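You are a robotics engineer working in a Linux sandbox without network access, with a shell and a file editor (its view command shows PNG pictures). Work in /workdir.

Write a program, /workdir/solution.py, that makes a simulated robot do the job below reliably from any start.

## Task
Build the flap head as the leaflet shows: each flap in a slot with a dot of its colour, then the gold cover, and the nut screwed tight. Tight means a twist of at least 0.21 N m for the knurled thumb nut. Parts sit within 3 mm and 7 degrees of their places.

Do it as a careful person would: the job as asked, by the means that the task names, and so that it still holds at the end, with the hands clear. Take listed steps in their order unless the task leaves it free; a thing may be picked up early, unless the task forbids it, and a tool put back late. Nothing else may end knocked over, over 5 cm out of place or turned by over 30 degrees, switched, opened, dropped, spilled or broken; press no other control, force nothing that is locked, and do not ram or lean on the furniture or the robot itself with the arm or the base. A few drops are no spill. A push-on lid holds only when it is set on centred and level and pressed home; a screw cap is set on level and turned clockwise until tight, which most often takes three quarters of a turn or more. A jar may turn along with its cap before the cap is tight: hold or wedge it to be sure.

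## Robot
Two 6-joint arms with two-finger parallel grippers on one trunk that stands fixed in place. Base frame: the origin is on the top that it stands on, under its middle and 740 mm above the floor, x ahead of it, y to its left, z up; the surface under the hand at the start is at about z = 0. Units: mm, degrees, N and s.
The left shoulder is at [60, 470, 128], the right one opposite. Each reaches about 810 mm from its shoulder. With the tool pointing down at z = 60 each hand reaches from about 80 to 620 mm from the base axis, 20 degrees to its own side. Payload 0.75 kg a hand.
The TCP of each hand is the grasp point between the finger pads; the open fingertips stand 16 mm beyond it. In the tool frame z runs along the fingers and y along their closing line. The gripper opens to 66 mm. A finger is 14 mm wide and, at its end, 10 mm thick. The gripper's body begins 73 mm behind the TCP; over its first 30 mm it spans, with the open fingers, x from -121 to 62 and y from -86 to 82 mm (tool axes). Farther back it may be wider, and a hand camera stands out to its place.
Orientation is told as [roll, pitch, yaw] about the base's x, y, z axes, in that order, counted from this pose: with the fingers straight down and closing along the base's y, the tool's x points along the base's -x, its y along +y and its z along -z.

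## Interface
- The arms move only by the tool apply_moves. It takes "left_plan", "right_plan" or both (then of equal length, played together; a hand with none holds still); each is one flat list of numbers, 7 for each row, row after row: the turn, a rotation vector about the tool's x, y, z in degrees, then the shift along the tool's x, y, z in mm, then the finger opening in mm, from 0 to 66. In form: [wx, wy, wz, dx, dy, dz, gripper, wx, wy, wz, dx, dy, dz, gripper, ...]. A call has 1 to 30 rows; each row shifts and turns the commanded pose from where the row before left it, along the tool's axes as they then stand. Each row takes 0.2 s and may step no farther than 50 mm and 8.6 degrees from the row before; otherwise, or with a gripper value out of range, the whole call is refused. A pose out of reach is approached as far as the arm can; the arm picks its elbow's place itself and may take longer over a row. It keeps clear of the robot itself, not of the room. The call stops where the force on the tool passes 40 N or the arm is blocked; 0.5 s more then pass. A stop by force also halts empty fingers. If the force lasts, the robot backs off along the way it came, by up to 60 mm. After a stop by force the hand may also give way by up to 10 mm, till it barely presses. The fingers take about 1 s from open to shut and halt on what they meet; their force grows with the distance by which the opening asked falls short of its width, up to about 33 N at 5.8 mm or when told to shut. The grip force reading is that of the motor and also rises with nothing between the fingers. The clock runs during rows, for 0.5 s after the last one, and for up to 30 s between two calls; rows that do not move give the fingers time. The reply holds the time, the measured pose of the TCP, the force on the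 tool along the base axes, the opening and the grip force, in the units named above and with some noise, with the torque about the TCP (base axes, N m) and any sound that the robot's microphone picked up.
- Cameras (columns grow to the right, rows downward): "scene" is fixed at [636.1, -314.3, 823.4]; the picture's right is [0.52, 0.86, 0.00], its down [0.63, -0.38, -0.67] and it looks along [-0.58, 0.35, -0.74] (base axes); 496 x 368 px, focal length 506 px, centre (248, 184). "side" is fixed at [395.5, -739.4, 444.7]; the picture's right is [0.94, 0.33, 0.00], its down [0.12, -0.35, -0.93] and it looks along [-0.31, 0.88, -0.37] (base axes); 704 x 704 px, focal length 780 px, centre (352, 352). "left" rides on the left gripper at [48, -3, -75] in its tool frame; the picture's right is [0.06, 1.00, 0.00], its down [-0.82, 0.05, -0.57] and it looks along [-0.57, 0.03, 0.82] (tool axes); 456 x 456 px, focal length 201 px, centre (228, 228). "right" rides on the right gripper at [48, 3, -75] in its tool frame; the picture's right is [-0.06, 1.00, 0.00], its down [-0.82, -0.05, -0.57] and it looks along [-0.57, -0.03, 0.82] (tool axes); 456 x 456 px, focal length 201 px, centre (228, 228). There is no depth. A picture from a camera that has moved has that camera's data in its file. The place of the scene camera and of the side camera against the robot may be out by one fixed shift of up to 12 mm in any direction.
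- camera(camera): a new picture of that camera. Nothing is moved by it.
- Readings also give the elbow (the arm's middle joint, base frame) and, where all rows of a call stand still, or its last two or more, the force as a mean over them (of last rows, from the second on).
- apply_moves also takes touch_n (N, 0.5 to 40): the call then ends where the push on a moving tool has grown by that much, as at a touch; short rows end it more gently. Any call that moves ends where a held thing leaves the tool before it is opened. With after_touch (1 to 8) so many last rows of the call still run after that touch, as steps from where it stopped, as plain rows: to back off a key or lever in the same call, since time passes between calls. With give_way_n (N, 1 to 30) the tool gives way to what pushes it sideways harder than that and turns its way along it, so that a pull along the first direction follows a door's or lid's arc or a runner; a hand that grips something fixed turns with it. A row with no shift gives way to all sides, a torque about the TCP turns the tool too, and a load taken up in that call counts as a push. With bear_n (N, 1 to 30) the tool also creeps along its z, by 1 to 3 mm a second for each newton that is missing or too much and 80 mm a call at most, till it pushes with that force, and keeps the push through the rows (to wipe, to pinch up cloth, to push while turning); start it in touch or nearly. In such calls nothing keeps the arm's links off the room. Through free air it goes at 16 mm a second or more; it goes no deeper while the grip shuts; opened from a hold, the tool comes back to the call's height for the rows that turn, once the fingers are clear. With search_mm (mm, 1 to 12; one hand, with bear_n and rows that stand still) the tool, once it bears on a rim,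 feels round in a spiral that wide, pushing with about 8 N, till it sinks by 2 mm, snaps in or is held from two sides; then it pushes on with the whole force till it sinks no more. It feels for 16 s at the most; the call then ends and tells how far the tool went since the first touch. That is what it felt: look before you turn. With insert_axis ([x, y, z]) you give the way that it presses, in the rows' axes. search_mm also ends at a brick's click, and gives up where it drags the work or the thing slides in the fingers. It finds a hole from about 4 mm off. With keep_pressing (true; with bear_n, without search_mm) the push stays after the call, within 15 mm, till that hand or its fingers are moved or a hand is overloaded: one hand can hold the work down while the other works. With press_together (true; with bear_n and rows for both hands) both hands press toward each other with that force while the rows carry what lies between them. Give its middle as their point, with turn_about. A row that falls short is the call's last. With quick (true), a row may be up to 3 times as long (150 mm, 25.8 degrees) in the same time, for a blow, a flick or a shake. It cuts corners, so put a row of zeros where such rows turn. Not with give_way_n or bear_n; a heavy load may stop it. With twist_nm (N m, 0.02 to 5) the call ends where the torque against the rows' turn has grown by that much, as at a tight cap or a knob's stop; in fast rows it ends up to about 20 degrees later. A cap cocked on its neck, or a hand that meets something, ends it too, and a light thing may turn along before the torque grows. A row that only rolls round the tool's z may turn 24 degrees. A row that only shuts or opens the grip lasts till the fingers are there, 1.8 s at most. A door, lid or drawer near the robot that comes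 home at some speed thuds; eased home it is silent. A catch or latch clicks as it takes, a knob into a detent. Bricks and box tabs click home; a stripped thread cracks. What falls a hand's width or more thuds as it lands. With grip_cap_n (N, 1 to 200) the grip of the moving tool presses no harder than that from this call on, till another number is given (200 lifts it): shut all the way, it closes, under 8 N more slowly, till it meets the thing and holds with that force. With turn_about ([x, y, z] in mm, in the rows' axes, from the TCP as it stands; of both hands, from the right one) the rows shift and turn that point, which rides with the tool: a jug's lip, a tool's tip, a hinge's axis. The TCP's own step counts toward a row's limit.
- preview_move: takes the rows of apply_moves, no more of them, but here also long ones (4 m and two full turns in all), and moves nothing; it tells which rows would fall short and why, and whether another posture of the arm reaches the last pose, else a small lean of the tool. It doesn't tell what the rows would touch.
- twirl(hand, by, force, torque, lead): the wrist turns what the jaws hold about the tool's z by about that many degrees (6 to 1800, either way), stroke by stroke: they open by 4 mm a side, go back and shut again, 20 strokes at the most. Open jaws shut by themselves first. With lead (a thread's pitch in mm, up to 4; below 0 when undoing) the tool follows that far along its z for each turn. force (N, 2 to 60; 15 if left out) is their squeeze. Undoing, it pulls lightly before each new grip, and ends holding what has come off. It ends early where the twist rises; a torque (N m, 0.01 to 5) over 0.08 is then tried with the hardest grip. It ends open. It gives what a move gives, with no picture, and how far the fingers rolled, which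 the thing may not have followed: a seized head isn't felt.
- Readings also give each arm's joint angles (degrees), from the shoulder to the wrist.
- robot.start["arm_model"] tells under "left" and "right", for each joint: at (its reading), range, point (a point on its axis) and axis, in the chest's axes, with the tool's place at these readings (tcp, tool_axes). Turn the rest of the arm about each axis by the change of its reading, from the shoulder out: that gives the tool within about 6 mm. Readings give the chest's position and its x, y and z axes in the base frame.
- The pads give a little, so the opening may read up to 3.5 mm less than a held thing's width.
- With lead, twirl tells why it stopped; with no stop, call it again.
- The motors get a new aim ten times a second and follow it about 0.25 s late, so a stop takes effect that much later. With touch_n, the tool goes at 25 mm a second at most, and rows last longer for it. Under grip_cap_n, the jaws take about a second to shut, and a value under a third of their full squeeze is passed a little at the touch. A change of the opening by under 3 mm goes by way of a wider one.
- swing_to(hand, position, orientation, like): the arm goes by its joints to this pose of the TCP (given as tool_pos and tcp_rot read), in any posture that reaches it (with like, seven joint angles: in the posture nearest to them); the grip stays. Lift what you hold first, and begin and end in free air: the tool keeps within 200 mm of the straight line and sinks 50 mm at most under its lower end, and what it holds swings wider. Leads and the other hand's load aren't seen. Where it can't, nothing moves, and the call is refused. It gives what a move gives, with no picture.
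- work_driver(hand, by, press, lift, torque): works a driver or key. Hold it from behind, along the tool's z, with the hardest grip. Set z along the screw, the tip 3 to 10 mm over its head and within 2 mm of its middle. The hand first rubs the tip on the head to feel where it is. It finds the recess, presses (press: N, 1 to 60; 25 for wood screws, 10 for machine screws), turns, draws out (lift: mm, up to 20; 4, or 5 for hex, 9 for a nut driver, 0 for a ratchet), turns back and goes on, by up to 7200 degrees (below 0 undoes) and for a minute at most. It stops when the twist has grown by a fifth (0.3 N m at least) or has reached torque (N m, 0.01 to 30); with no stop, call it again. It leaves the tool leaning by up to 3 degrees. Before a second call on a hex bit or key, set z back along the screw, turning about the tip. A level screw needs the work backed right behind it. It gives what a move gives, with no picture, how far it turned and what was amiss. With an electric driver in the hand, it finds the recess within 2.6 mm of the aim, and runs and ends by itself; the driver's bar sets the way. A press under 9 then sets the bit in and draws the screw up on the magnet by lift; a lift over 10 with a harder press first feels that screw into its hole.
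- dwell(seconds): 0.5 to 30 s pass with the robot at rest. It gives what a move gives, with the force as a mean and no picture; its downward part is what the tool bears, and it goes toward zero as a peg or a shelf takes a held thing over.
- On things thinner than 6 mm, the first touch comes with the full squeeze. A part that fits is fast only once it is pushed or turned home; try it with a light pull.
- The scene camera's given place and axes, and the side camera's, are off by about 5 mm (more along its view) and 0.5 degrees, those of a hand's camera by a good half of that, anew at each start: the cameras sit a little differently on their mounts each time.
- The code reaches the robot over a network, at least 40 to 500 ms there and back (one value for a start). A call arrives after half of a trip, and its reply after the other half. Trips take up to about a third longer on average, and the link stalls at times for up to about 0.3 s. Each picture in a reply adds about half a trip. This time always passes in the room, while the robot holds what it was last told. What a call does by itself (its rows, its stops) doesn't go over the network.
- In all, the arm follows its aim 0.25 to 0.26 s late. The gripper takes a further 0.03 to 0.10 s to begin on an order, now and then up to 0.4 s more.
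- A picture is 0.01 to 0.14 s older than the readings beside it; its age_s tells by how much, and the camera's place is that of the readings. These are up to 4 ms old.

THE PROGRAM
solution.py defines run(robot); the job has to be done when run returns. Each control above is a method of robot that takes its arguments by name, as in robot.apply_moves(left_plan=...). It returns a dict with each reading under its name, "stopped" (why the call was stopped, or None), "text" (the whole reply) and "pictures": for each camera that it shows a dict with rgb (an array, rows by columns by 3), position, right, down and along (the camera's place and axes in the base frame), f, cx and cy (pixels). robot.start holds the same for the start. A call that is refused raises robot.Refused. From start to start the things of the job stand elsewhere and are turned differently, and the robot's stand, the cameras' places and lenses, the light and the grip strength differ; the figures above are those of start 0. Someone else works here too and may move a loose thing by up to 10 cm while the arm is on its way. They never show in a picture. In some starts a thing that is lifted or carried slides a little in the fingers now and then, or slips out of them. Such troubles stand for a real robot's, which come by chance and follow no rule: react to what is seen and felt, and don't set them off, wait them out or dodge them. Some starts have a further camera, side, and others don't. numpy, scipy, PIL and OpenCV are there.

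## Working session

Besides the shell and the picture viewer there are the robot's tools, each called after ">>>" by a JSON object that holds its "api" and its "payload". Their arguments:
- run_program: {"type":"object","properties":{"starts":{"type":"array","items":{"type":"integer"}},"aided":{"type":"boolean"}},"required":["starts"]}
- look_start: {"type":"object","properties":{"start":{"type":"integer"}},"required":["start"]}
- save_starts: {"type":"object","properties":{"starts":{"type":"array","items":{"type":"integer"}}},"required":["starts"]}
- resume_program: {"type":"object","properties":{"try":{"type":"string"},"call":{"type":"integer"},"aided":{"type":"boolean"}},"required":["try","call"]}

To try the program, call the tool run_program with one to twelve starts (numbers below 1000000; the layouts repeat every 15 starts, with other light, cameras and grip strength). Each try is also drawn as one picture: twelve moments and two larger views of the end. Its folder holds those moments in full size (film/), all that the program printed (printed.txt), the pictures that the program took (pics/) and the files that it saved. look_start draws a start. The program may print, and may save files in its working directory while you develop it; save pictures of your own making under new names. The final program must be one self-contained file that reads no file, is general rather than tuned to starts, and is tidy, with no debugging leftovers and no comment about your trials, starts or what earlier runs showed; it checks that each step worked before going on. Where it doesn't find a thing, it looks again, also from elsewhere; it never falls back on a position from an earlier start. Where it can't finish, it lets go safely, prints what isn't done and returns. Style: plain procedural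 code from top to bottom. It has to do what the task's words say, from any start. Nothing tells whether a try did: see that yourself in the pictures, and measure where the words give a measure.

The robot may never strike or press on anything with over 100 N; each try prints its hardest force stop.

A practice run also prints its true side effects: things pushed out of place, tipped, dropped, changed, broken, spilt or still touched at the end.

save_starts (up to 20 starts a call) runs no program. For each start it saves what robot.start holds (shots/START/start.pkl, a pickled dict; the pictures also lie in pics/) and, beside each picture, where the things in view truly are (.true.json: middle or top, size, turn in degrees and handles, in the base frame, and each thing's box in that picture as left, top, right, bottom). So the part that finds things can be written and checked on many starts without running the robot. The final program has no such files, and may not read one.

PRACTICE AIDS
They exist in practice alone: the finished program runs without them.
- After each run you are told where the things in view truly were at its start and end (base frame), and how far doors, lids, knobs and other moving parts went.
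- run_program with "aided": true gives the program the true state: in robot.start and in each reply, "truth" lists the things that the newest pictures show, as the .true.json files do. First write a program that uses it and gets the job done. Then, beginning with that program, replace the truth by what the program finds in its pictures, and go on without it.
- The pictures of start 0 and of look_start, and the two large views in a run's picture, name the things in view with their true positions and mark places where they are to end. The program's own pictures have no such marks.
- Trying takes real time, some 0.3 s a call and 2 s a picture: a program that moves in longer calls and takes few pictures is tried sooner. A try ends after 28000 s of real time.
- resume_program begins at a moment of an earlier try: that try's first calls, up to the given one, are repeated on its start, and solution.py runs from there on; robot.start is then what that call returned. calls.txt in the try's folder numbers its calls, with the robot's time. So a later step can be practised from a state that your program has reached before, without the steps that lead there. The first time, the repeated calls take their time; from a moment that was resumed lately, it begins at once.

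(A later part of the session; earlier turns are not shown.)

```bash
cd /workdir; cat src/50_arms.py src/60_motion.py src/70_survey.py
```

```text
# ---------------------------------------------------------------- the arms' build and the room they need

SHOULDERS = {"left": (60, 470, 128), "right": (60, -470, 128)}
UPPER_ARM, FOREARM, HAND = (59.55, 0, 300), 300.0, 199.8
LOWEST, HIGHEST = np.array([-170, -100, 30, -160, 20, -174]), np.array([170, 66, 170, 160, 123, 174])
WIDE_OPEN = 66.0
CLUTTER = 45.0  # how high things may stand where the bench is not seen to be bare

# Balls (x, y, z, radius) that enclose the gripper, in the tool's frame.
GRIPPER = np.array([(0, y, -84, 20) for y in range(-64, 65, 16)]
                   + [(x, y, -84, 17) for x in (-17, 17) for y in (-30, 0, 30)]
                   + [(x, y, z, 16) for x, z in ((-100, -103), (-106, -110), (-90, -115), (-78, -124)) for y in (-9, 9)]
                   + [(-50, 0, -122, 16), (54, 0, -80, 13), (0, 0, -112, 32), (0, 0, -160, 38), (0, 0, -200, 38)],
                   float)
MAST_FOOT, MAST_WAY, MAST_RADIUS = np.array([-5.0, 0, 105]), carry(ry(-19), [0, 0, 1]), 17.0


def forward(name, joints):
    q1, q2, q3, q4, q5, q6 = joints
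    return (shift(*SHOULDERS[name]) @ rz(q1) @ ry(q2) @ shift(*UPPER_ARM) @ ry(q3) @ shift(0, 0, FOREARM)
            @ rz(q4) @ ry(q5) @ rz(q6) @ shift(0, 0, HAND))


def backward(name, pose):
    """The joint angles, elbow up, for a pose of the tool; a pose too far off gives a stretched arm."""
    wrist = carry(pose, [0, 0, -HAND]) - SHOULDERS[name]
    upper, crank = norm(UPPER_ARM), np.arctan2(UPPER_ARM[0], UPPER_ARM[2])
    bend = np.arccos(np.clip((wrist @ wrist - upper ** 2 - FOREARM ** 2) / (2 * upper * FOREARM), -1, 1))
    rise = (np.arctan2(norm(wrist[:2]), wrist[2])
            - np.arctan2(FOREARM * np.sin(bend), upper + FOREARM * np.cos(bend)))
    q1, q2, q3 = heading(wrist), np.degrees(rise - crank), np.degrees(bend + crank)
    hand = inv(rz(q1) @ ry(q2 + q3)) @ pose
    return np.array([q1, q2, q3, heading(hand[:, 2]), np.degrees(np.arccos(np.clip(hand[2, 2], -1, 1))),
                     heading([-hand[2, 0], hand[2, 1]])])


def jacobian(name, joints):
    """The tool's step, in its own axes, for a degree of each joint."""
    back = inv(forward(name, joints))
    return np.stack([as_step(back @ forward(name, joints + 0.01 * unit)) for unit in np.eye(6)], 1) / 0.01


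def joints_for(arm, pose):
    """The readings at which the tool truly has this pose."""
    return backward(arm["name"], pose) - arm["offsets"]


def pose_at(arm, joints):
    return forward(arm["name"], joints + arm["offsets"])


def spare_angle(joints):
    return float(min((joints - LOWEST).min(), (HIGHEST - joints).min()))


def to_post(points, centre, radius, top):
    """Distances to an upright cylinder that stands on the bench."""
    out, up = np.linalg.norm(points[:, :2] - centre[:2], axis=1) - radius, points[:, 2] - top
    return np.hypot(out.clip(0), up.clip(0)) + np.maximum(out, up).clip(None, 0)


def to_mast(points):
    along = ((points - MAST_FOOT) @ MAST_WAY).clip(0)
    pole = np.linalg.norm(points - MAST_FOOT - along[:, None] * MAST_WAY, axis=1) - MAST_RADIUS
    return np.minimum.reduce([pole, to_post(points, np.zeros(2), 51, 42), to_post(points, np.zeros(2), 38, 100)])


def to_backdrop(points):
    """Distances to the slanted room behind and before the work, where the leaflet may stand."""
    return 0.9 * (np.minimum(points[:, 0] + 55, 355 - points[:, 0]) + 0.5 * points[:, 2])


def finger_balls(gap):
    return np.array([(1, s * (gap / 2 + out), z, radius) for s in (1, -1)
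                     for out, z, radius in ((4, 10, 8), (6, -4, 12), (8, -22, 18), (12, -50, 27))])


def space_round(arm, points):
    """How much bare bench lies round the places under these points."""
    cells = np.round((points[:, :2] - BENCH_CELLS[0, 0, :2]) / BENCH_STEP).astype(int)
    return arm["space"][tuple(cells.clip(0, np.array(arm["space"].shape) - 1).T)]


def to_hub(arm, points):
    """Distances to the hub with its stud and the ring of flaps that overhangs its foot."""
    centre = arm["hub"][:3, 3]
    flaps = to_post(points, centre, ROOT_RADIUS + FLAP_LENGTH, HUB_TOP)
    under = (SLOT_FLOOR - points[:, 2]).clip(0)
    return np.minimum.reduce([np.where(under > 0, np.hypot(flaps.clip(0), under), flaps),
                              to_post(points, centre, 35, SLOT_FLOOR), to_post(points, centre, STUD_RADIUS, STUD_TOP)])


def clearance(arm, pose, gap):
    """How far the hand is from the mast, and its body from the hub and from all else on the bench."""
    body, fingers = carry(pose, GRIPPER[:, :3]), finger_balls(gap)
    gaps = [to_mast(body) - GRIPPER[:, 3], to_mast(carry(pose, fingers[:, :3])) - fingers[:, 3],
            body[:, 2] - GRIPPER[:, 3] - CLUTTER * (space_round(arm, body) < GRIPPER[:, 3]),
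            to_backdrop(body) - GRIPPER[:, 3] + 8]
    if arm["hub"] is not None:
        gaps.append(to_hub(arm, body) - GRIPPER[:, 3])
    return float(min(gap.min() for gap in gaps))


# ---------------------------------------------------------------- moving and looking

def read_pose(name, reply):
    roll, pitch, yaw = reply[name + "_tcp_rot"]
    return shift(*reply[name + "_tool_pos"]) @ rz(yaw) @ ry(pitch) @ rx(roll) @ DOWN


def note(arm, reply):
    """Takes the arm's state from a reply; the tool's reading refines the coarser joint readings."""
    name = arm["name"]
    joints = np.array(reply[name + "_joint angles"])[[0, 1, 3, 4, 5, 6]]
    if name == "left":
        joints[[0, 3, 5]] *= -1
    noise = np.repeat([0.06, 0.08], 3)
    slopes = jacobian(name, joints) / noise[:, None]
    miss = as_step(inv(forward(name, joints)) @ read_pose(name, reply)) / noise
    arm["joints"] = joints + np.linalg.solve(slopes.T @ slopes + np.eye(6) / 0.05 ** 2, slopes.T @ miss)
    arm["pose"] = pose_at(arm, arm["joints"])
    arm["gap"], arm["reply"] = reply[name + "_finger_gap"], reply


def make_arm(robot, name):
    """An arm's state. Its lead is how far the aim must run ahead of a joint that turns down or up."""
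    arm = {"robot": robot, "name": name, "side": 1 if name == "left" else -1, "offsets": np.zeros(6),
           "grip": WIDE_OPEN, "hub": None, "balance": np.ones(3), "parked": True,
           "space": np.zeros(BENCH_CELLS.shape[:2]),
           "lead": np.array([[-0.25, -1.2, -0.4, -0.1, -0.3, -0.3], [0.25, -0.1, 0.6, 0.1, 0.1, 0.3]])}
    note(arm, robot.start)
    arm["aim"], arm["aim_known"] = arm["joints"].copy(), False
    view = make_view(robot.start["pictures"][name])
    arm["mount"] = find_mount(view, arm["pose"], arm["gap"])
    return arm


def look(arm):
    """A picture from the hand at rest, with the camera where it truly is."""
    name = arm["name"]
    note(arm, arm["robot"].dwell(seconds=0.5))
    view = make_view(arm["robot"].camera(camera=name)["pictures"][name])
    view["camera"] = arm["pose"] @ arm["mount"]
    view["rgb"] *= arm["balance"].astype(np.float32)
    view["fingers"] = [carry(arm["pose"], body) for body in finger_bodies(arm["gap"])]
    view["hidden_by"] = [solid(body) for body in view["fingers"]]
    return view


def play(arm, path, rest=0, step=40.0, **options):
    """Takes the aim through these joint angles; tells whether it got to their end."""
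    name, rows, start = arm["name"], [], arm["aim"]
    for end in path:
        count = 1
        while True:
            poses = [forward(name, start + (end - start) * k / count) for k in range(count + 1)]
            steps = np.array([as_step(inv(a) @ b) for a, b in zip(poses, poses[1:])])
            excess = max(np.linalg.norm(steps[:, :3], axis=1).max() / 8.4,
                         np.linalg.norm(steps[:, 3:], axis=1).max() / step)
            if excess <= 1:
                break
            count = max(count + 1, int(count * excess))
        rows += list(steps)
        start = end
    rows += [np.zeros(6)] * rest
    for first in range(0, len(rows), 30):
        plan = [float(value) for row in rows[first:first + 30] for value in (*row, arm["grip"])]
        note(arm, arm["robot"].apply_moves(**{name + "_plan": plan}, **options))
        if arm["reply"]["stopped"]:
            fix_aim(arm)
            return False
    arm["aim"] = start
    return True


def fix_aim(arm):
    """After a stop or a guided move the aim is not known; this sets it where it leaves the tool at rest."""
    name, arm["aim"] = arm["name"], arm["joints"] + arm["lead"].mean(0)
    pose = forward(name, arm["aim"])
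    angles = Rotation.from_matrix((pose @ inv(DOWN))[:3, :3]).as_euler("xyz", degrees=True)
    log("   fix aim after:", arm["reply"]["stopped"])
    try:
        note(arm, arm["robot"].swing_to(hand=name, position=pose[:3, 3].tolist(), orientation=angles.tolist(),
                                        like=arm["reply"][name + "_joint angles"]))
        arm["aim_known"] = True
    except arm["robot"].Refused as refusal:
        log("   refused", refusal)
        arm["aim_known"] = False


def aim_for(arm, joints, start):
    """The aim that brings the joints from start to these angles against their friction."""
    way = np.clip((joints - start) / 0.05, -1, 1)
    return joints + arm["lead"].mean(0) + way * (arm["lead"][1] - arm["lead"][0]) / 2


def learn_lead(arm, joints, start):
    """After a free move, corrects the lead by what the joints still lack."""
    lack = np.clip(joints - arm["joints"], -1, 1)
    for j in np.flatnonzero(np.abs(joints - start) > 0.05):
        way = int(joints[j] > start[j])
        arm["lead"][way, j] += 0.8 * lack[j]
        if abs(joints[j] - start[j]) > 3:
            arm["lead"][1 - way, j] += 0.5 * lack[j]
        band = np.clip(arm["lead"][1, j] - arm["lead"][0, j], 0.1, 2.6)
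        arm["lead"][1 - way, j] = arm["lead"][way, j] + (-band if way else band)


def line_to(arm, goal, step):
    """The joint angles along a straight line from the tool's pose to the goal."""
    change = as_step(inv(arm["pose"]) @ goal)
    count = int(max(norm(change[:3]) / 7, norm(change[3:]) / step)) + 1
    line = [joints_for(arm, arm["pose"] @ from_step(change * k / count)) for k in range(count + 1)]
    return np.clip(line, LOWEST - [0, 0, 12, 0, 0, 0], HIGHEST + 1)


def glide(arm, goal, free=True, step=25.0, **options):
    """Moves the tool along a straight line, with the joints' friction taken up beforehand."""
    line = line_to(arm, goal, step)
    done = play(arm, line + aim_for(arm, line[-1], line[0]) - line[-1], 1, step + 5, **options)
    if done and free:
        learn_lead(arm, line[-1], line[0])
    return done


def settle(arm, goal, within=1.5, tries=4):
    """Glides to a pose in free air, and again till the tool is near enough."""
    for _ in range(tries):
        if not glide(arm, goal):
            return False
        if norm(arm["pose"][:3, 3] - goal[:3, 3]) < within:
            break
    return True


def hover(arm, goal, height, trim):
    """Comes down to a height over a pose in one even move, the same each time, so that its miss repeats.

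    The trim is added to the joints' aims. Returns what the joints still lack.
    """
    top, middle, end, low = (joints_for(arm, shift(0, 0, up) @ goal) for up in (height + 18, height + 12, height, -8))
    way = np.where(low >= joints_for(arm, shift(0, 0, 12) @ goal), 1, -1)
    way[0] = 1
    top = middle - way * np.maximum(way * (middle - top), 0.6)
    clear = joints_for(arm, shift(0, 0, max(goal[2, 3] + height + 12 - arm["pose"][2, 3], 2)) @ arm["pose"])
    lead = aim_for(arm, end, end - way) - end + trim
    if not play(arm, [aim_for(arm, clear, arm["joints"]), aim_for(arm, top, clear) + trim]
                + [middle + (end - middle) * k / 4 + lead for k in range(5)], rest=1):
        return np.zeros(6)
    return np.clip(end - arm["joints"], -1, 1)


def nudge(arm, goal):
    """Goes on along a straight line, with the aim as far ahead of the joints as it now is."""
    line = line_to(arm, goal, 6)
    return play(arm, arm["aim"] + line[1:] - line[0], rest=1)


def lower(arm, depth):
    """Goes on down in short steps, so that it presses only lightly on what it meets; tells whether it met something."""
    start, aim, forces = arm["pose"], arm["aim"], [upward_force(arm)]
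    for down in np.linspace(0, depth, 2 + int(depth / 2.6))[1:]:
        moved = play(arm, [aim + joints_for(arm, shift(0, 0, -down) @ start) - joints_for(arm, start)], rest=1)
        log("      lower", round(down, 1), arm["pose"][:3, 3] - start[:3, 3], upward_force(arm))
        lag = arm["pose"][2, 3] - (start[2, 3] - down)
        if not moved or lag > max(2, 4.3 - 0.7 * (upward_force(arm) - np.median(forces))):
            return True
        forces.append(upward_force(arm))
    return False


def feel_for_hole(arm):
    """Lets the robot bear down and feel round in a spiral till what it holds sinks."""
    down = arm["pose"][:3, :3].T @ [0, 0, -1]
    note(arm, arm["robot"].apply_moves(**{arm["name"] + "_plan": [0, 0, 0, 0, 0, 0, arm["grip"]] * 3},
                                       bear_n=10, search_mm=4, insert_axis=down.tolist()))
    fix_aim(arm)


def upward_force(arm):
    return arm["reply"][arm["name"] + "_ft_force"][2]


def rise(arm, height):
    """Goes straight up to this height."""
    if arm["pose"][2, 3] < height - 2:
        glide(arm, placed(arm["pose"], [*arm["pose"][:2, 3], height]), arm["aim_known"])


def room(arm, joints):
    """The clearance of the hand and of anything that it may carry."""
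    pose = pose_at(arm, joints)
    tip = pose[None, :3, 3]
    gaps = [clearance(arm, pose, max(arm["grip"], arm["gap"])), to_mast(tip)[0] - 30, tip[0, 2] - 35 - CLUTTER]
    if arm["hub"] is not None:
        gaps.append(to_hub(arm, tip)[0] - 35)
    return min(gaps)


def route(arm, goal):
    """Joint angles that lead to the goal, by a detour where the mast or the hub is in the way."""
    start, end = arm["joints"], joints_for(arm, goal)
    need = min(25.0, room(arm, start) - 2, room(arm, end) - 2)
    best, best_room = None, -np.inf
    for out, up in ((0, 0), (0, 30), (40, 20), (80, 20), (120, 30), (170, 40)):
        path = [start]
        for joints in (start, end):
            pose = pose_at(arm, joints)
            aside = min(out, max(270 - pose[0, 3], 0))
            for back in (0, 20, 40, 60, 80, 100):
                passing = joints_for(arm, shift(aside, arm["side"] * back, up) @ pose)
                if passing[2] >= min(joints[2], 40) - 1e-6:
                    break
            passing[5] = joints[5] + wrap(passing[5] - joints[5])
            path.append(np.clip(passing, np.minimum(LOWEST, joints), np.maximum(HIGHEST, joints)))
        path.append(end)
        least = min(room(arm, a + (b - a) * part) for a, b in zip(path, path[1:])
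                    for part in np.linspace(0, 1, 2 + int((np.abs(b - a) * [3, 3, 3, 1, 1, 1]).max() / 6)))
        if least > best_room:
            best, best_room = path, least
        if least >= need:
            break
    return [b for a, b in zip(best, best[1:]) if norm(b - a) > 0.01] or [end]


def travel(arm, goal):
    """Goes to a pose above the things on the bench."""
    if not arm["aim_known"]:
        fix_aim(arm)
    path = [arm["joints"]] + route(arm, goal)
    done = play(arm, [aim_for(arm, b, a) for a, b in zip(path, path[1:])], rest=1)
    if done:
        learn_lead(arm, path[-1], path[-2])
    return done


def set_grip(arm, opening, rows=1, **options):
    arm["grip"] = float(np.clip(opening, 0, WIDE_OPEN))
    return play(arm, [], rest=rows, **options)


def tool_at(place, yaw, lean=0.0):
    """A pose of the tool whose camera looks down and towards yaw; lean tilts the hand back from there."""
    return shift(*place) @ rz(yaw) @ ry(-lean) @ DOWN


# ---------------------------------------------------------------- getting to know the hub and the arms

def fit_hub(job, view, guess):
    """The hub's pose in a picture, starting from a guess, and the share of its outline that was found."""
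    outline, solids = hub_scene(job["filled"], job["covered"])
    return fit_nearby(view, guess, outline, solids, [1.5, 1.5, 1.5, 4, 4, 4], (0, 0, HUB_TOP))


def calibrate(arm, sightings):
    """Finds the offsets of the joint readings under which all sightings show one upright hub on the bench."""
    def misses(values):
        hub = shift(values[6], values[7], HUB_TOP) @ rz(values[8])
        steps = [as_step(inv(hub) @ forward(arm["name"], joints + values[:6]) @ seen @ shift(0, 0, HUB_TOP))
                 / [0.3, 0.3, 0.2, 0.7, 0.7, 1.0] for joints, seen in sightings]
        return np.r_[np.concatenate(steps), values[:6] / [0.5, 1, 1, 3, 2, 2]]

    first = pose_at(arm, sightings[0][0]) @ sightings[0][1]
    values = least_squares(misses, np.r_[arm["offsets"], first[:2, 3], heading(first[:, 0])], loss="soft_l1").x
    arm["offsets"], arm["hub"] = values[:6], shift(values[6], values[7], 0) @ rz(values[8])
    arm["pose"] = pose_at(arm, arm["joints"])


def survey_poses(arm):
    """Poses from which a hand sees its side of the bench."""
    side = arm["side"]
    return [tool_at((x, side * y, 215), side * yaw)
            for x, y, yaw in ((170, 160, -90), (170, 270, -90), (250, 110, -130), (110, 230, -60), (240, 260, -120))]


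def survey(arm, pose, afresh):
    """Looks at the bench from a pose, and notes how much bare bench lies round each cell."""
    rise(arm, 135)
    travel(arm, pose)
    view = look(arm)
    bare = bare_bench(view) | (arm["space"] > 0) & (not afresh)
    arm["space"] = BENCH_STEP * cv2.distanceTransform(np.pad(bare, 1).astype(np.uint8), cv2.DIST_L2, 5)[1:-1, 1:-1]
    return view


def find_bearings(job, arm):
    """Finds the hub with one hand, reads its dots and calibrates the arm on it."""
    take_turn(job, arm)
    for pose in survey_poses(arm):
        travel(arm, pose)
        view = look(arm)
        hub = find_hub(view)
        if hub is not None:
            break
    else:
        return False
    arm["balance"] = bench_balance(view)
    calibrate(arm, [(arm["joints"], inv(arm["pose"]) @ hub)])
    centre, sightings, readings = arm["hub"][:3, 3], [], []
    away = heading(centre - SHOULDERS[arm["name"]])
    for swing in (0, 50, -40, 25, -20, 70):
        yaw = away + arm["side"] * swing
        pose = tool_at(centre + carry(rz(away), [-35, 0, 170]), yaw)
        if room(arm, joints_for(arm, pose)) < 15 or len(sightings) == 3 or not travel(arm, pose):
            continue
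        view = look(arm)
        hub = find_hub(view)
        if hub is None:
            continue
        if job["turn"] is None:
            job["turn"] = heading(hub[:, 0])
        hub, share = fit_hub(job, view, hub @ rz(40 * round(wrap(job["turn"] - heading(hub[:, 0])) / 40)))
        if share > 0.6:
            sightings.append((arm["joints"], inv(arm["pose"]) @ hub))
            readings.append(dot_colours(view, hub))
    if not sightings:
        return False
    calibrate(arm, sightings)
    job["readings"] += readings
    job["colours"] = max(job["readings"], key=lambda reading: np.sort(reading[1])[:3].sum())[0]
    return True


def park(arm):
    """Takes a hand up and out of the other's way."""
    if not arm["parked"]:
        rise(arm, 150)
        travel(arm, tool_at((290, arm["side"] * 400, 240), -arm["side"] * 60))
        arm["parked"] = True


def take_turn(job, arm):
    """Gives the room over the bench to one arm."""
    for other in job["arms"]:
        if other is not arm:
            park(other)
    arm["parked"] = False
```

```bash
cd /workdir; cat src/75_handling.py src/80_flaps.py src/85_cover_nut.py src/90_run.py
```

```text
# ---------------------------------------------------------------- picking parts up and setting them in

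SLIPS = [(tip, dx, dz) for tip in (0, 6, -6, 12, -12, 18, 25)
         for dx, dz in ((0, 0), (0, -4), (0, -8), (0, 4), (-4, 0), (4, 0))]
FINGERTIP = np.array([(-2.5, 0, 17.2), (6.8, 0, 17.2)])


def hardship(arm, poses, gap):
    """How badly these poses of the tool suit the arm; 1 or more where one of them cannot be taken."""
    worst = 0.0
    for pose in poses:
        joints = joints_for(arm, pose)
        worst = max(worst, np.exp(-(clearance(arm, pose, gap) - 6) / 6), np.exp(-(joints[2] - 24) / 7),
                    np.exp(-(spare_angle(joints - [0, 0, joints[2] - 90, 0, 0, 0]) + 1) / 2))
    return worst


def easiest_yaw(arm, place, heights, gap):
    """The yaw at which the upright hand has the most room over a place, and how hard that is."""
    away = heading(place - SHOULDERS[arm["name"]])
    cost, yaw = min((hardship(arm, [tool_at([*place[:2], z], away + yaw) for z in heights], gap) + (yaw / 400) ** 2,
                     away + yaw) for yaw in range(-165, 166, 15))
    return yaw, cost


def low_grasp(yaw, lean):
    """The tool's pose over the place that a low thing rests on, with the fingertips just short of that level."""
    pose = tool_at((0, 0, 0), yaw, lean) @ shift(-1, 0, -11)
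    return shift(0, 0, 2.5 - carry(pose, FINGERTIP)[:, 2].min()) @ pose


def best_low_grasp(job, arm, thing, yaws, opening):
    """The cost and the grasp at which the fingers reach round a low thing and keep off the hub and all else."""
    place, fingers, options = footing(thing), finger_balls(opening), []
    slope = (thing["pose"] @ inv(STANCES[thing["stance"]]))[:3, 2]
    for yaw in yaws:
        for lean in (0, 15, -15, 30, -30, 45):
            pose = place @ low_grasp(yaw, lean)
            balls = np.vstack([carry(pose @ shift(0, 0, -back), fingers[:, :3]) for back in (0, 25)])
            spare = (to_hub(arm, balls) - np.tile(fingers[:, 3], 2)).min()
            hard = max(hardship(arm, [pose, shift(0, 0, 60) @ pose @ shift(0, 0, -40)], opening),
                       np.exp(-(spare + 3) / 4))
            crowded = (space_round(arm, balls[[0, 4]]) < 3).sum()
            failed = sum(norm(as_step(inv(other) @ pose)) < 25 for other in job["failed"])
            away = wrap(heading(-pose[:, 0]) - heading(pose[:3, 3] - SHOULDERS[arm["name"]]))
            options.append((hard + 0.1 * crowded + 0.3 * failed + 2 * abs(slope @ pose[:3, 1]) + abs(lean) / 100
                            + (away / 400) ** 2, hard, yaw, lean))
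    log("   low grasp", np.round(min(options), 2))
    _, hard, yaw, lean = min(options)
    return hard, low_grasp(yaw, lean)


def seated_bodies(job, arm):
    """The hub and the flaps in it, as bodies that cover a part of a picture."""
    bodies = [prism(ring(HUB_RADIUS + 7, 12), PLATE_TOP + 20, HUB_TOP + 2)]
    bodies += [carry(seat(slot), block(0, FLAP_LENGTH + 4, PAD_HALF + 4, -3, FLAP_HEIGHT + 3))
               for slot in job["filled"]]
    return [carry(arm["hub"], body) for body in bodies]


def find_part(job, arm, view, part):
    if part["kind"] in NAMES:
        return find_flaps(view, part["kind"], seated_bodies(job, arm))
    on_flaps = [thing for thing in find_round(view, part, HUB_TOP)
                if 20 < norm(middle_of(thing)[:2] - arm["hub"][:2, 3]) < 70]
    return on_flaps or find_round(view, part, 0)


def seek(job, part, attempt):
    """Looks for loose parts of a kind, with one hand after the other and each attempt from elsewhere.

    Returns an arm and what it found.
    """
    for chosen in ((0, 1), (2, 3, 4)):
        for arm in sorted(job["arms"], key=lambda arm: arm["parked"]):
            take_turn(job, arm)
            for index in chosen:
                view = survey(arm, np.roll(survey_poses(arm), -attempt, 0)[index], index == 0)
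                things = [thing for thing in find_part(job, arm, view, part) if arm["side"] * middle_of(thing)[1] > -20]
                log("seek", part["name"], arm["name"], [(t["stance"], round(float(t["score"]), 2), middle_of(t)) for t in things])
                if things:
                    return arm, things
    return None, []


def see_held(arm, view, part, held):
    """The pose on the tool of the part that it holds, or None if no such part is seen.

    The part may have slid down in the fingers, or tipped about a point just behind them.
    """
    pivot, best, best_score = carry(inv(held), [0, 0, 4]) + [8, 0, 0], None, 0.0
    for tip, dx, dz in SLIPS:
        guess = arm["pose"] @ held @ shift(*pivot) @ ry(tip) @ shift(*(np.array([dx, 0, dz]) - pivot))
        pose, share = fit_outline(view, guess, part["outline"], part["solids"], [6, 4, 3, 2, 2], guess,
                                  [0.7, 3, 0.7, 1.5, 0.5, 1.5], pivot)
        change = as_step(inv(arm["pose"] @ held @ shift(*pivot)) @ pose @ shift(*pivot))
        score = evidence(view, pose, part["outline"], part["solids"]) - 2 * np.sqrt(norm(change * [1, 0.4, 1, 1, 1, 0.7]))
        if share > 0.45 and score > best_score:
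            best, best_score = inv(arm["pose"]) @ pose, score
            if share > 0.8 and norm(change) < 3 and (tip, dx, dz) == SLIPS[0]:
                break
    return best


def holds(arm, part):
    return -5 < arm["gap"] - part["width"] < 3


def see_again(view, thing):
    """Refines a thing's pose from a closer picture; tells whether it is still there."""
    before = thing["pose"]
    share = refit(view, thing)
    log("   pick", round(share, 2), as_step(inv(before) @ thing["pose"]))
    return share > 0.55


def approach(job, arm, thing, grasp, way):
    """Brings the open fingers round a thing from this side, watching it; tells whether they got there."""
    travel(arm, shift(*(50 * way * [1, 1, 0] + [0, 0, 85])) @ footing(thing) @ grasp)
    for back, within in ((50, 8), (26, 3), (0, 1.5)):
        if not settle(arm, shift(*(back * way)) @ footing(thing) @ grasp, within):
            return False
        view = look(arm)
        if see_again(view, thing):
            continue
        near = [other for other in find_part(job, arm, view, thing["part"])
                if other["stance"] == thing["stance"] and norm(middle_of(other) - middle_of(thing)) < 40]
        if back < 50 or not near:
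            return False
        thing["pose"] = near[0]["pose"]
        if abs(wrap(heading(-arm["pose"][:, 0]) - heading(-(footing(thing) @ grasp)[:, 0]))) > 25:
            return False
        if not settle(arm, shift(*(back * way)) @ footing(thing) @ grasp, within) or not see_again(look(arm), thing):
            return False
    return True


def pick(job, arm, thing, grasp, opening):
    """Picks a thing up, with the grasp given over its footing. Returns its pose on the tool, or None.

    An upright flap is drawn straight up; a low thing is gripped as deep as the surface under it allows.
    """
    low = thing["stance"] == "lying" or thing["part"]["kind"] not in NAMES
    way = -(footing(thing) @ grasp)[:3, 2] if low else np.array([0, 0, 1.0])
    arm["grip"], held = opening, None
    if approach(job, arm, thing, grasp, way):
        if low:
            lower(arm, 4.5)
        held = inv(arm["pose"]) @ thing["pose"]
        set_grip(arm, 0, 2)
        log("   gap", arm["gap"], arm["reply"][arm["name"] + "_grasp_force"], as_step(inv(STANCES[thing["stance"]]) @ grasp @ held), arm["pose"][2, 3])
    outward = (arm["pose"] - arm["hub"])[:3, 3] * [1, 1, 0]
    if norm(outward) < 100 and arm["pose"][2, 3] < HUB_TOP:
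        glide(arm, shift(*(outward * (105 / norm(outward) - 1) + [0, 0, 8])) @ arm["pose"])
    rise(arm, max(125, arm["pose"][2, 3] + 40))
    if held is not None and 5 < arm["gap"] < opening - 3:
        return shift(0, -carry(held, thing["part"]["centre"])[1], 0) @ held
    job["failed"].append(footing(thing) @ grasp)
    set_grip(arm, WIDE_OPEN, 4)
    return None


def free_place(arm, grasps):
    """The nearest piece of bare bench, with a yaw, over which the tool can well take these poses; or None."""
    best, here = (np.inf, None), arm["pose"][:3, 3]
    for pose in [None] + survey_poses(arm):
        if pose is not None:
            survey(arm, pose, False)
        spots = [spot for spot in BENCH_CELLS[::8, ::8][arm["space"][::8, ::8] > 44]
                 if within_work(spot) and arm["side"] * spot[1] > 0]
        for spot in sorted(spots, key=lambda spot: norm(spot - here))[::1 + len(spots) // 14]:
            for yaw in range(0, 360, 30):
                place = shift(*spot) @ rz(yaw)
                poses = [shift(0, 0, up) @ place @ grasp for grasp in grasps for up in (0, 90)]
                best = min(best, (hardship(arm, poses, WIDE_OPEN) + norm(spot - here) / 2000, place),
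                           key=lambda option: option[0])
        log("   free", len(spots), best[0])
        if best[0] < 0.7:
            break
    return best[1] if best[0] < 1.5 else None


def set_down(arm, pose):
    """Takes the tool to a pose at which what it holds rests on the bench, lets go and draws back."""
    log("PUT DOWN", pose[:3, 3])
    if norm(as_step(inv(placed(pose, [*pose[:2, 3], arm["pose"][2, 3]])) @ arm["pose"])) > 20:
        travel(arm, shift(0, 0, 100) @ pose)
    settle(arm, shift(0, 0, 20) @ pose, 3)
    lower(arm, 24)
    set_grip(arm, WIDE_OPEN, 4)
    rise(arm, 125)


def put_down(arm, held):
    """Stands what the hand holds on bare bench; held is its pose on the tool, as far as that is known."""
    rise(arm, 125)
    if arm["gap"] > 5:
        place = free_place(arm, [inv(held)])
        if place is None:
            place = placed(arm["pose"] @ held, [200, arm["side"] * 320, 0])
        set_down(arm, place @ inv(held))
    set_grip(arm, WIDE_OPEN, 4)


def see_both(job, arm, part, held):
    """Updates the hub from a new picture and returns the held part's pose on the tool; None if one is not seen."""
    for _ in range(2):
        if not holds(arm, part):
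            break
        view = look(arm)
        seen = see_held(arm, view, part, held)
        if seen is not None:
            view["hidden_by"] = view["hidden_by"] + moved_solids(arm["pose"] @ seen, part["solids"])
            hub, share = fit_hub(job, view, arm["hub"])
            log("   hub", round(share, 2), as_step(shift(0, 0, -HUB_TOP) @ inv(arm["hub"]) @ hub @ shift(0, 0, HUB_TOP)), as_step(inv(held) @ seen))
            if share > 0.5:
                arm["hub"] = hub
                return seen
        log("   BOTH FAILED", seen is None)
        glide(arm, shift(0, 0, 10) @ arm["pose"] @ shift(-10, 0, 0))
    return None


def offset(arm, held, place):
    """Where the held part is, along the base's axes, from a place that is given in the hub's frame."""
    return (arm["pose"] @ held)[:3, 3] - (arm["hub"] @ place)[:3, 3]


def has_entered(arm, part, held, mouth, depth):
    miss = offset(arm, held, mouth)
    log("   land", miss, arm["reply"][arm["name"] + "_ft_force"], arm["reply"]["stopped"])
    return holds(arm, part) and miss[2] < -depth and norm(miss[:2]) < 3.5


def on_rim(arm, held, mouth):
    """A part that rests on the rim is at the rim's height: this moves it there along the line of sight."""
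    sight = held[:3, 3] - arm["mount"][:3, 3]
    return shift(*(-0.8 * sight * offset(arm, held, mouth)[2].clip(-3, 3) / (arm["pose"][2, :3] @ sight))) @ held


def enter(job, arm, part, held, mouth, depth):
    """Brings the held part in past the pose, in the hub's frame, at which it meets a rim; it can go this deep.

    Returns its last known pose on the tool and whether it went in.
    """
    seen, trim = see_both(job, arm, part, held), np.zeros(6)
    if seen is not None:
        trim = 0.7 * hover(arm, arm["hub"] @ mouth @ inv(seen), 12, trim)
        held, seen = seen, see_both(job, arm, part, seen)
    for attempt, outward in enumerate((0, 0, 0.6, -0.6, 0, 0.3)):
        aimed = mouth @ shift(outward, 0, 0)
        if seen is None or hardship(arm, [arm["hub"] @ aimed @ inv(seen)], arm["gap"]) > 3:
            break
        held = seen
        for tolerance in (0.4, 0.45, 0.5, 0.6, 0.7):
            trim = trim + 0.5 * hover(arm, arm["hub"] @ aimed @ inv(held), 6, trim)
            log("   hover", offset(arm, held, aimed))
            if norm(offset(arm, held, aimed)[:2]) < tolerance:
                break
        touched = lower(arm, offset(arm, held, mouth)[2] + 8)
        if has_entered(arm, part, held, mouth, 3):
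            return held, True
        if attempt > 0 and touched and holds(arm, part):
            feel_for_hole(arm)
            if has_entered(arm, part, held, mouth, 0.7 * depth):
                return held, True
        seen = see_both(job, arm, part, held)
        if seen is not None and has_entered(arm, part, seen, mouth, 4):
            return seen, True
        if seen is not None and touched and offset(arm, seen, mouth)[2] < 5:
            log("   rim", offset(arm, seen, mouth), offset(arm, on_rim(arm, seen, mouth), mouth))
            seen = on_rim(arm, seen, mouth)
    return held if seen is None else seen, False


def push_home(arm, held, home):
    """Pushes the held part down to its place in the hub's frame; returns how far above it the part stays."""
    nudge(arm, shift(0, 0, -offset(arm, held, home)[2] - 1.5) @ arm["pose"])
    for _ in range(3):
        log("   home", offset(arm, held, home), arm["reply"][arm["name"] + "_ft_force"], arm["reply"]["stopped"])
        if offset(arm, held, home)[2] < 2 or upward_force(arm) > 20:
            break
        nudge(arm, shift(0, 0, -3) @ arm["pose"])
    return offset(arm, held, home)[2]


def view_hub(arm, place):
    """Takes the hand where its camera sees a place on the hub at a slant, from the side."""
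    centre, options = arm["hub"][:3, 3], []
    for yaw in range(0, 360, 15):
        pose = tool_at(carry(shift(*centre) @ rz(yaw), [-110, 0, 150]), yaw, 25)
        facing = -carry(rz(yaw), [1, 0, 0])[:2] @ (place - centre)[:2] / max(norm((place - centre)[:2]), 1)
        options.append((hardship(arm, [pose], WIDE_OPEN + 40) + 0.2 * abs(facing - 0.4), yaw, pose))
    rise(arm, 135)
    travel(arm, min(options)[2])


def sits_in_place(job, arm, part, home):
    """Looks whether a part sits at its place in the hub's frame.

    Returns how far above it the part is, or None if its outline is not found, and whether it is there at all.
    """
    view = look(arm)
    hub, share = fit_hub(job, view, arm["hub"])
    place = (hub if share > 0.5 else arm["hub"]) @ home
    others = moved_solids(shift(0, 0, -2) @ place @ inv(home), hub_scene(job["filled"])[1])
    view["hidden_by"] = view["hidden_by"] + others
    fits = [fit_outline(view, shift(0, 0, up) @ place, part["outline"], part["solids"], [4, 3, 2, 2],
                        shift(0, 0, up) @ place, [1, 1.5, 2, 0.7, 0.7, 1.5], part["middle"]) for up in (0, 5, 10, 16, 23)]
    pose, share = max(fits, key=lambda fit: fit[1] + 0.15 * (fit is fits[0]))
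    miss = carry(inv(place) @ pose, part["middle"]) - part["middle"]
    height = miss[2] if share > 0.5 and norm(miss[:2]) < 3 else None
    if height is not None:
        place = pose
    there = shows_pad(view, part["kind"], place) if part["kind"] in NAMES else has_its_colour(view, part, place)
    there = there or height is not None and share > 0.75
    log("   sits", round(share, 2), miss, turn_of(inv(place) @ pose), there)
    return height, there


# ---------------------------------------------------------------- the flaps

def flap_grasp(lean, spin):
    """The tool's pose in a flap's frame: on the pad, far enough out for the fingers to clear the hub."""
    depth, sin, cos = 5 - 0.13 * max(lean - 15, 0), np.sin(np.radians(lean)), np.cos(np.radians(lean))
    back = (depth + 11.8 * sin) / (cos - 0.288 * sin)
    return tool_at((12.5 + (11.8 + 0.288 * back) * cos + back * sin, 0, FLAP_HEIGHT - depth), 0, lean) @ rz(spin)


def best_grasp(arm, flap, slot):
    """The cost and the grasp that suit both the place where a flap stands and its slot.

    The camera sees more with the hand unspun, so the spun hand serves where the other cannot.
    """
    options = []
    for spin in (0, 180):
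        for lean in range(-15, 31, 5):
            grasp = flap_grasp(lean, spin)
            hard = max(hardship(arm, [shift(0, 0, up) @ flap @ grasp for up in (0, 45, 110)], 30),
                       hardship(arm, [shift(0, 0, up) @ arm["hub"] @ seat(slot) @ grasp for up in (0, 30, 65)], 20))
            options.append((hard + ((lean - 10) / 60) ** 2 + spin / 500, grasp))
    return min(options, key=lambda option: option[0])


def insert_flap(job, arm, part, held, slot):
    """Slides the held flap into its slot and lets go; if it will not go in, it is put down."""
    mouth = shift(0, 0, FLAP_HEIGHT) @ seat(slot)
    spun = inv(held)[0, 0] > 0
    travel(arm, arm["hub"] @ mouth @ shift(-55 * spun, 0, 35 + 10 * spun) @ inv(held))
    held, entered = enter(job, arm, part, see_both(job, arm, part, held), mouth, FLAP_HEIGHT)
    if not entered or push_home(arm, held, seat(slot)) > 18:
        put_down(arm, held)
        return False
    set_grip(arm, 21, 2)
    rise(arm, 125)
    set_grip(arm, WIDE_OPEN)
    return True


def press_flap(arm, slot):
    """Presses a flap that sticks in its slot down with the shut fingers, on its root."""
    root = carry(arm["hub"] @ seat(slot), [NECK_START, 0, FLAP_HEIGHT + 17])
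    yaw = easiest_yaw(arm, root, (root[2], 150), 0)[0]
    arm["grip"] = 0.0
    travel(arm, tool_at(root + [0, 0, 50], yaw))
    settle(arm, tool_at(root + [0, 0, 30], yaw))
    glide(arm, tool_at(root - [0, 0, 5], yaw), False, 5, touch_n=20)
    rise(arm, 135)
    set_grip(arm, WIDE_OPEN, 4)


def flap_is_in(job, arm, part, slot):
    """Looks whether a flap is in this slot, and sees that it is all the way down."""
    height, there = sits_in_place(job, arm, part, seat(slot))
    if there and height is not None and height < 3:
        return True
    view_hub(arm, carry(arm["hub"] @ seat(slot), PAD_MIDDLE))
    height, there_too = sits_in_place(job, arm, part, seat(slot))
    if (there or there_too) and (height is None or height > 3):
        log("PRESS")
        press_flap(arm, slot)
    return there or there_too


def fit_flap(job, slot):
    part = FLAPS[job["colours"][slot]]
    for _ in range(6):
        arm, flaps = seek(job, part)
        flaps = [flap for flap in flaps if flap["stance"] == "upright"]
        if not flaps:
            return False
        (cost, grasp), flap = min(((best_grasp(arm, levelled(flap), slot), flap) for flap in flaps),
                                  key=lambda option: option[0][0] - option[1]["score"])
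        log("SLOT", slot, part["name"], middle_of(flap), "cost", round(cost, 2), as_step(inv(DOWN) @ grasp)[:3])
        held = pick(job, arm, flap, grasp, 32, part["width"])
        if held is not None and insert_flap(job, arm, part, held, slot) and flap_is_in(job, arm, part, slot):
            job["filled"].append(slot)
            return True
    return False


# ---------------------------------------------------------------- the cover and the nut

TIGHT, TIGHTEN_TO = 0.21, 0.36
PITCH, STROKE_END = 1.5, 155.0


def fetch_round(job, part, height, opening):
    """Picks the cover or the nut up by its rim. Returns the arm and the part's pose on its tool."""
    for _ in range(4):
        arm, things = seek(job, part)
        if not things:
            break
        thing = things[0]
        yaw, cost = easiest_yaw(arm, middle_of(thing), (height, height + 100), opening)
        thing["pose"] = thing["pose"] @ rz(yaw - heading(thing["pose"][:, 0]))
        log("FETCH", part["name"], middle_of(thing), "cost", round(cost, 2))
        held = pick(job, arm, thing, tool_at((0, 0, height), 0), opening, part["width"])
        if held is not None:
            return arm, held
    return None, None


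def over_stud(job, part, height, opening, depth):
    """Fetches the cover or the nut and sets it on the stud's tip.

    Returns the arm, or None, and the part's pose on the tool as if it were not turned on the hub.
    """
    for _ in range(4):
        arm, held = fetch_round(job, part, height, opening)
        if held is None:
            break
        yaw = easiest_yaw(arm, arm["hub"][:3, 3], (95, 160), WIDE_OPEN)[0]
        turned = rz(yaw - heading(arm["hub"][:, 0]))
        mouth = shift(0, 0, STUD_TOP) @ turned
        travel(arm, arm["hub"] @ mouth @ shift(part["width"] / 2 + 8, 0, 28) @ inv(held))
        held, entered = enter(job, arm, part, see_both(job, arm, part, held), mouth, depth)
        if entered:
            return arm, held @ inv(turned)
        put_down(arm, held)
    return None, None


def fit_cover(job):
    arm, held = over_stud(job, COVER, 19.0, WIDE_OPEN, STUD_TOP - COVER_SEAT[2, 3])
    if arm is None:
        return False
    push_home(arm, held, COVER_SEAT)
    set_grip(arm, WIDE_OPEN, 2)
    rise(arm, 135)
    height = sits_in_place(job, arm, COVER, COVER_SEAT)
    job["covered"] = True
    return True


def twist(arm):
    """The torque that the wrist's motor gives, clockwise from above."""
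    return float(-read_pose(arm["name"], arm["reply"])[:3, 2] @ arm["reply"][arm["name"] + "_ft_torque"])


def roll_to(arm, angle, sink=0.0, rows=1, **options):
    """Turns the last joint to this angle while the hand sinks a little."""
    change = joints_for(arm, shift(0, 0, -sink) @ arm["pose"]) - joints_for(arm, arm["pose"])
    change[5] = angle - arm["aim"][5]
    return play(arm, [arm["aim"] + change * (k + 1) / rows for k in range(rows)], rest=1, **options)


def over_nut(arm, height):
    """The upright tool on the stud's axis, rolled as it is now."""
    return tool_at(carry(arm["hub"], [0, 0, height]), heading(-arm["pose"][:, 0]))


def grip_nut_anew(arm, angle, height):
    """Opens, rolls back to this angle and shuts round the nut. Returns the friction of the wrist."""
    set_grip(arm, 48)
    if norm(as_step(inv(over_nut(arm, arm["pose"][2, 3])) @ arm["pose"])) > 6:
        log("   OFF CENTRE")
        rise(arm, height + 30)
        settle(arm, over_nut(arm, height + 30), 2.0)
        glide(arm, over_nut(arm, height + 2))
    roll_to(arm, angle, arm["pose"][2, 3] - height - 2)
    friction = abs(twist(arm))
    settle(arm, over_nut(arm, height), 2.0, 3)
    set_grip(arm, 0)
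    return friction


def run_down(arm, friction):
    """Turns the nut through one stroke, in short pieces. Tells whether it still runs freely."""
    while arm["aim"][5] < STROKE_END - 1:
        angle = min(arm["aim"][5] + 31, STROKE_END)
        done = roll_to(arm, angle, PITCH * 31 / 360, 10, twist_nm=0.15)
        log("      turned", round(arm["joints"][5]), round(twist(arm), 2), arm["pose"][:3, 3], arm["gap"])
        if not done or twist(arm) > friction + 0.13:
            return False
    return True


def tighten(arm, friction):
    """Turns on in small steps till the nut resists enough. Returns the greatest twist that it took."""
    greatest = 0.0
    for _ in range(30):
        if greatest > TIGHTEN_TO or not roll_to(arm, arm["aim"][5] + 1.5):
            break
        greatest = max(greatest, twist(arm) - friction)
    log("   tight", arm["joints"][5], greatest, friction)
    return greatest


def screw_nut(arm):
    """Runs the nut down stroke by stroke and tightens it; tells whether it is tight."""
    frictions, tight = [], False
    free = norm(arm["pose"][:2, 2]) > 0.07 or run_down(arm, 0.12)
    for _ in range(16):
        frictions.append(grip_nut_anew(arm, -STROKE_END if free else -30, NUT_SEAT[2, 3] + 22 + 1.5 * free))
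        log("   stroke", free, arm["pose"][:3, 3], arm["gap"], frictions[-1])
        if not holds(arm, NUT["width"]):
            break
        if free:
            free = run_down(arm, np.median(frictions))
        elif tighten(arm, np.median(frictions)) > TIGHT + 0.05:
            tight = True
            break
        else:
            free = True
    set_grip(arm, 48)
    rise(arm, 140)
    return tight


def fit_nut(job):
    arm, held = over_stud(job, NUT, 21.5, 48, 6)
    if arm is None:
        return False
    glide(arm, arm["hub"] @ shift(0, 0, STUD_TOP - 9) @ inv(held), False, 4)
    tight = screw_nut(arm)
    height = sits_in_place(job, arm, NUT, NUT_SEAT)
    view_hub(arm, arm["hub"][:3, 3])
    height = sits_in_place(job, arm, NUT, NUT_SEAT)
    height = sits_in_place(job, arm, COVER, COVER_SEAT)
    return tight


# ---------------------------------------------------------------- the job

def build(job):
    """Does the leaflet's steps in their order. Returns what is not done, or None."""
    for arm in job["arms"]:
        if not find_bearings(job, arm):
            return "anything: the hub was not found"
        log("bearings", arm["name"], arm["offsets"], as_step(arm["hub"])[2:5], job["colours"])
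    for colour in NAMES:
        for slot in range(9):
            if job["colours"][slot] == colour and not fit_flap(job, slot):
                return f"{9 - len(job['filled'])} of the flaps, the cover and the nut"
    if not fit_cover(job):
        return "the cover and the nut"
    if not fit_nut(job):
        return "the nut"
    return None


def run(robot):
    job = {"arms": [make_arm(robot, name) for name in ("left", "right")], "turn": None, "readings": [],
           "filled": [], "covered": False}
    missing = build(job)
    for arm in job["arms"]:
        park(arm)
    print("Not done: " + missing if missing else "The flap head is built and its nut is tight.")
```

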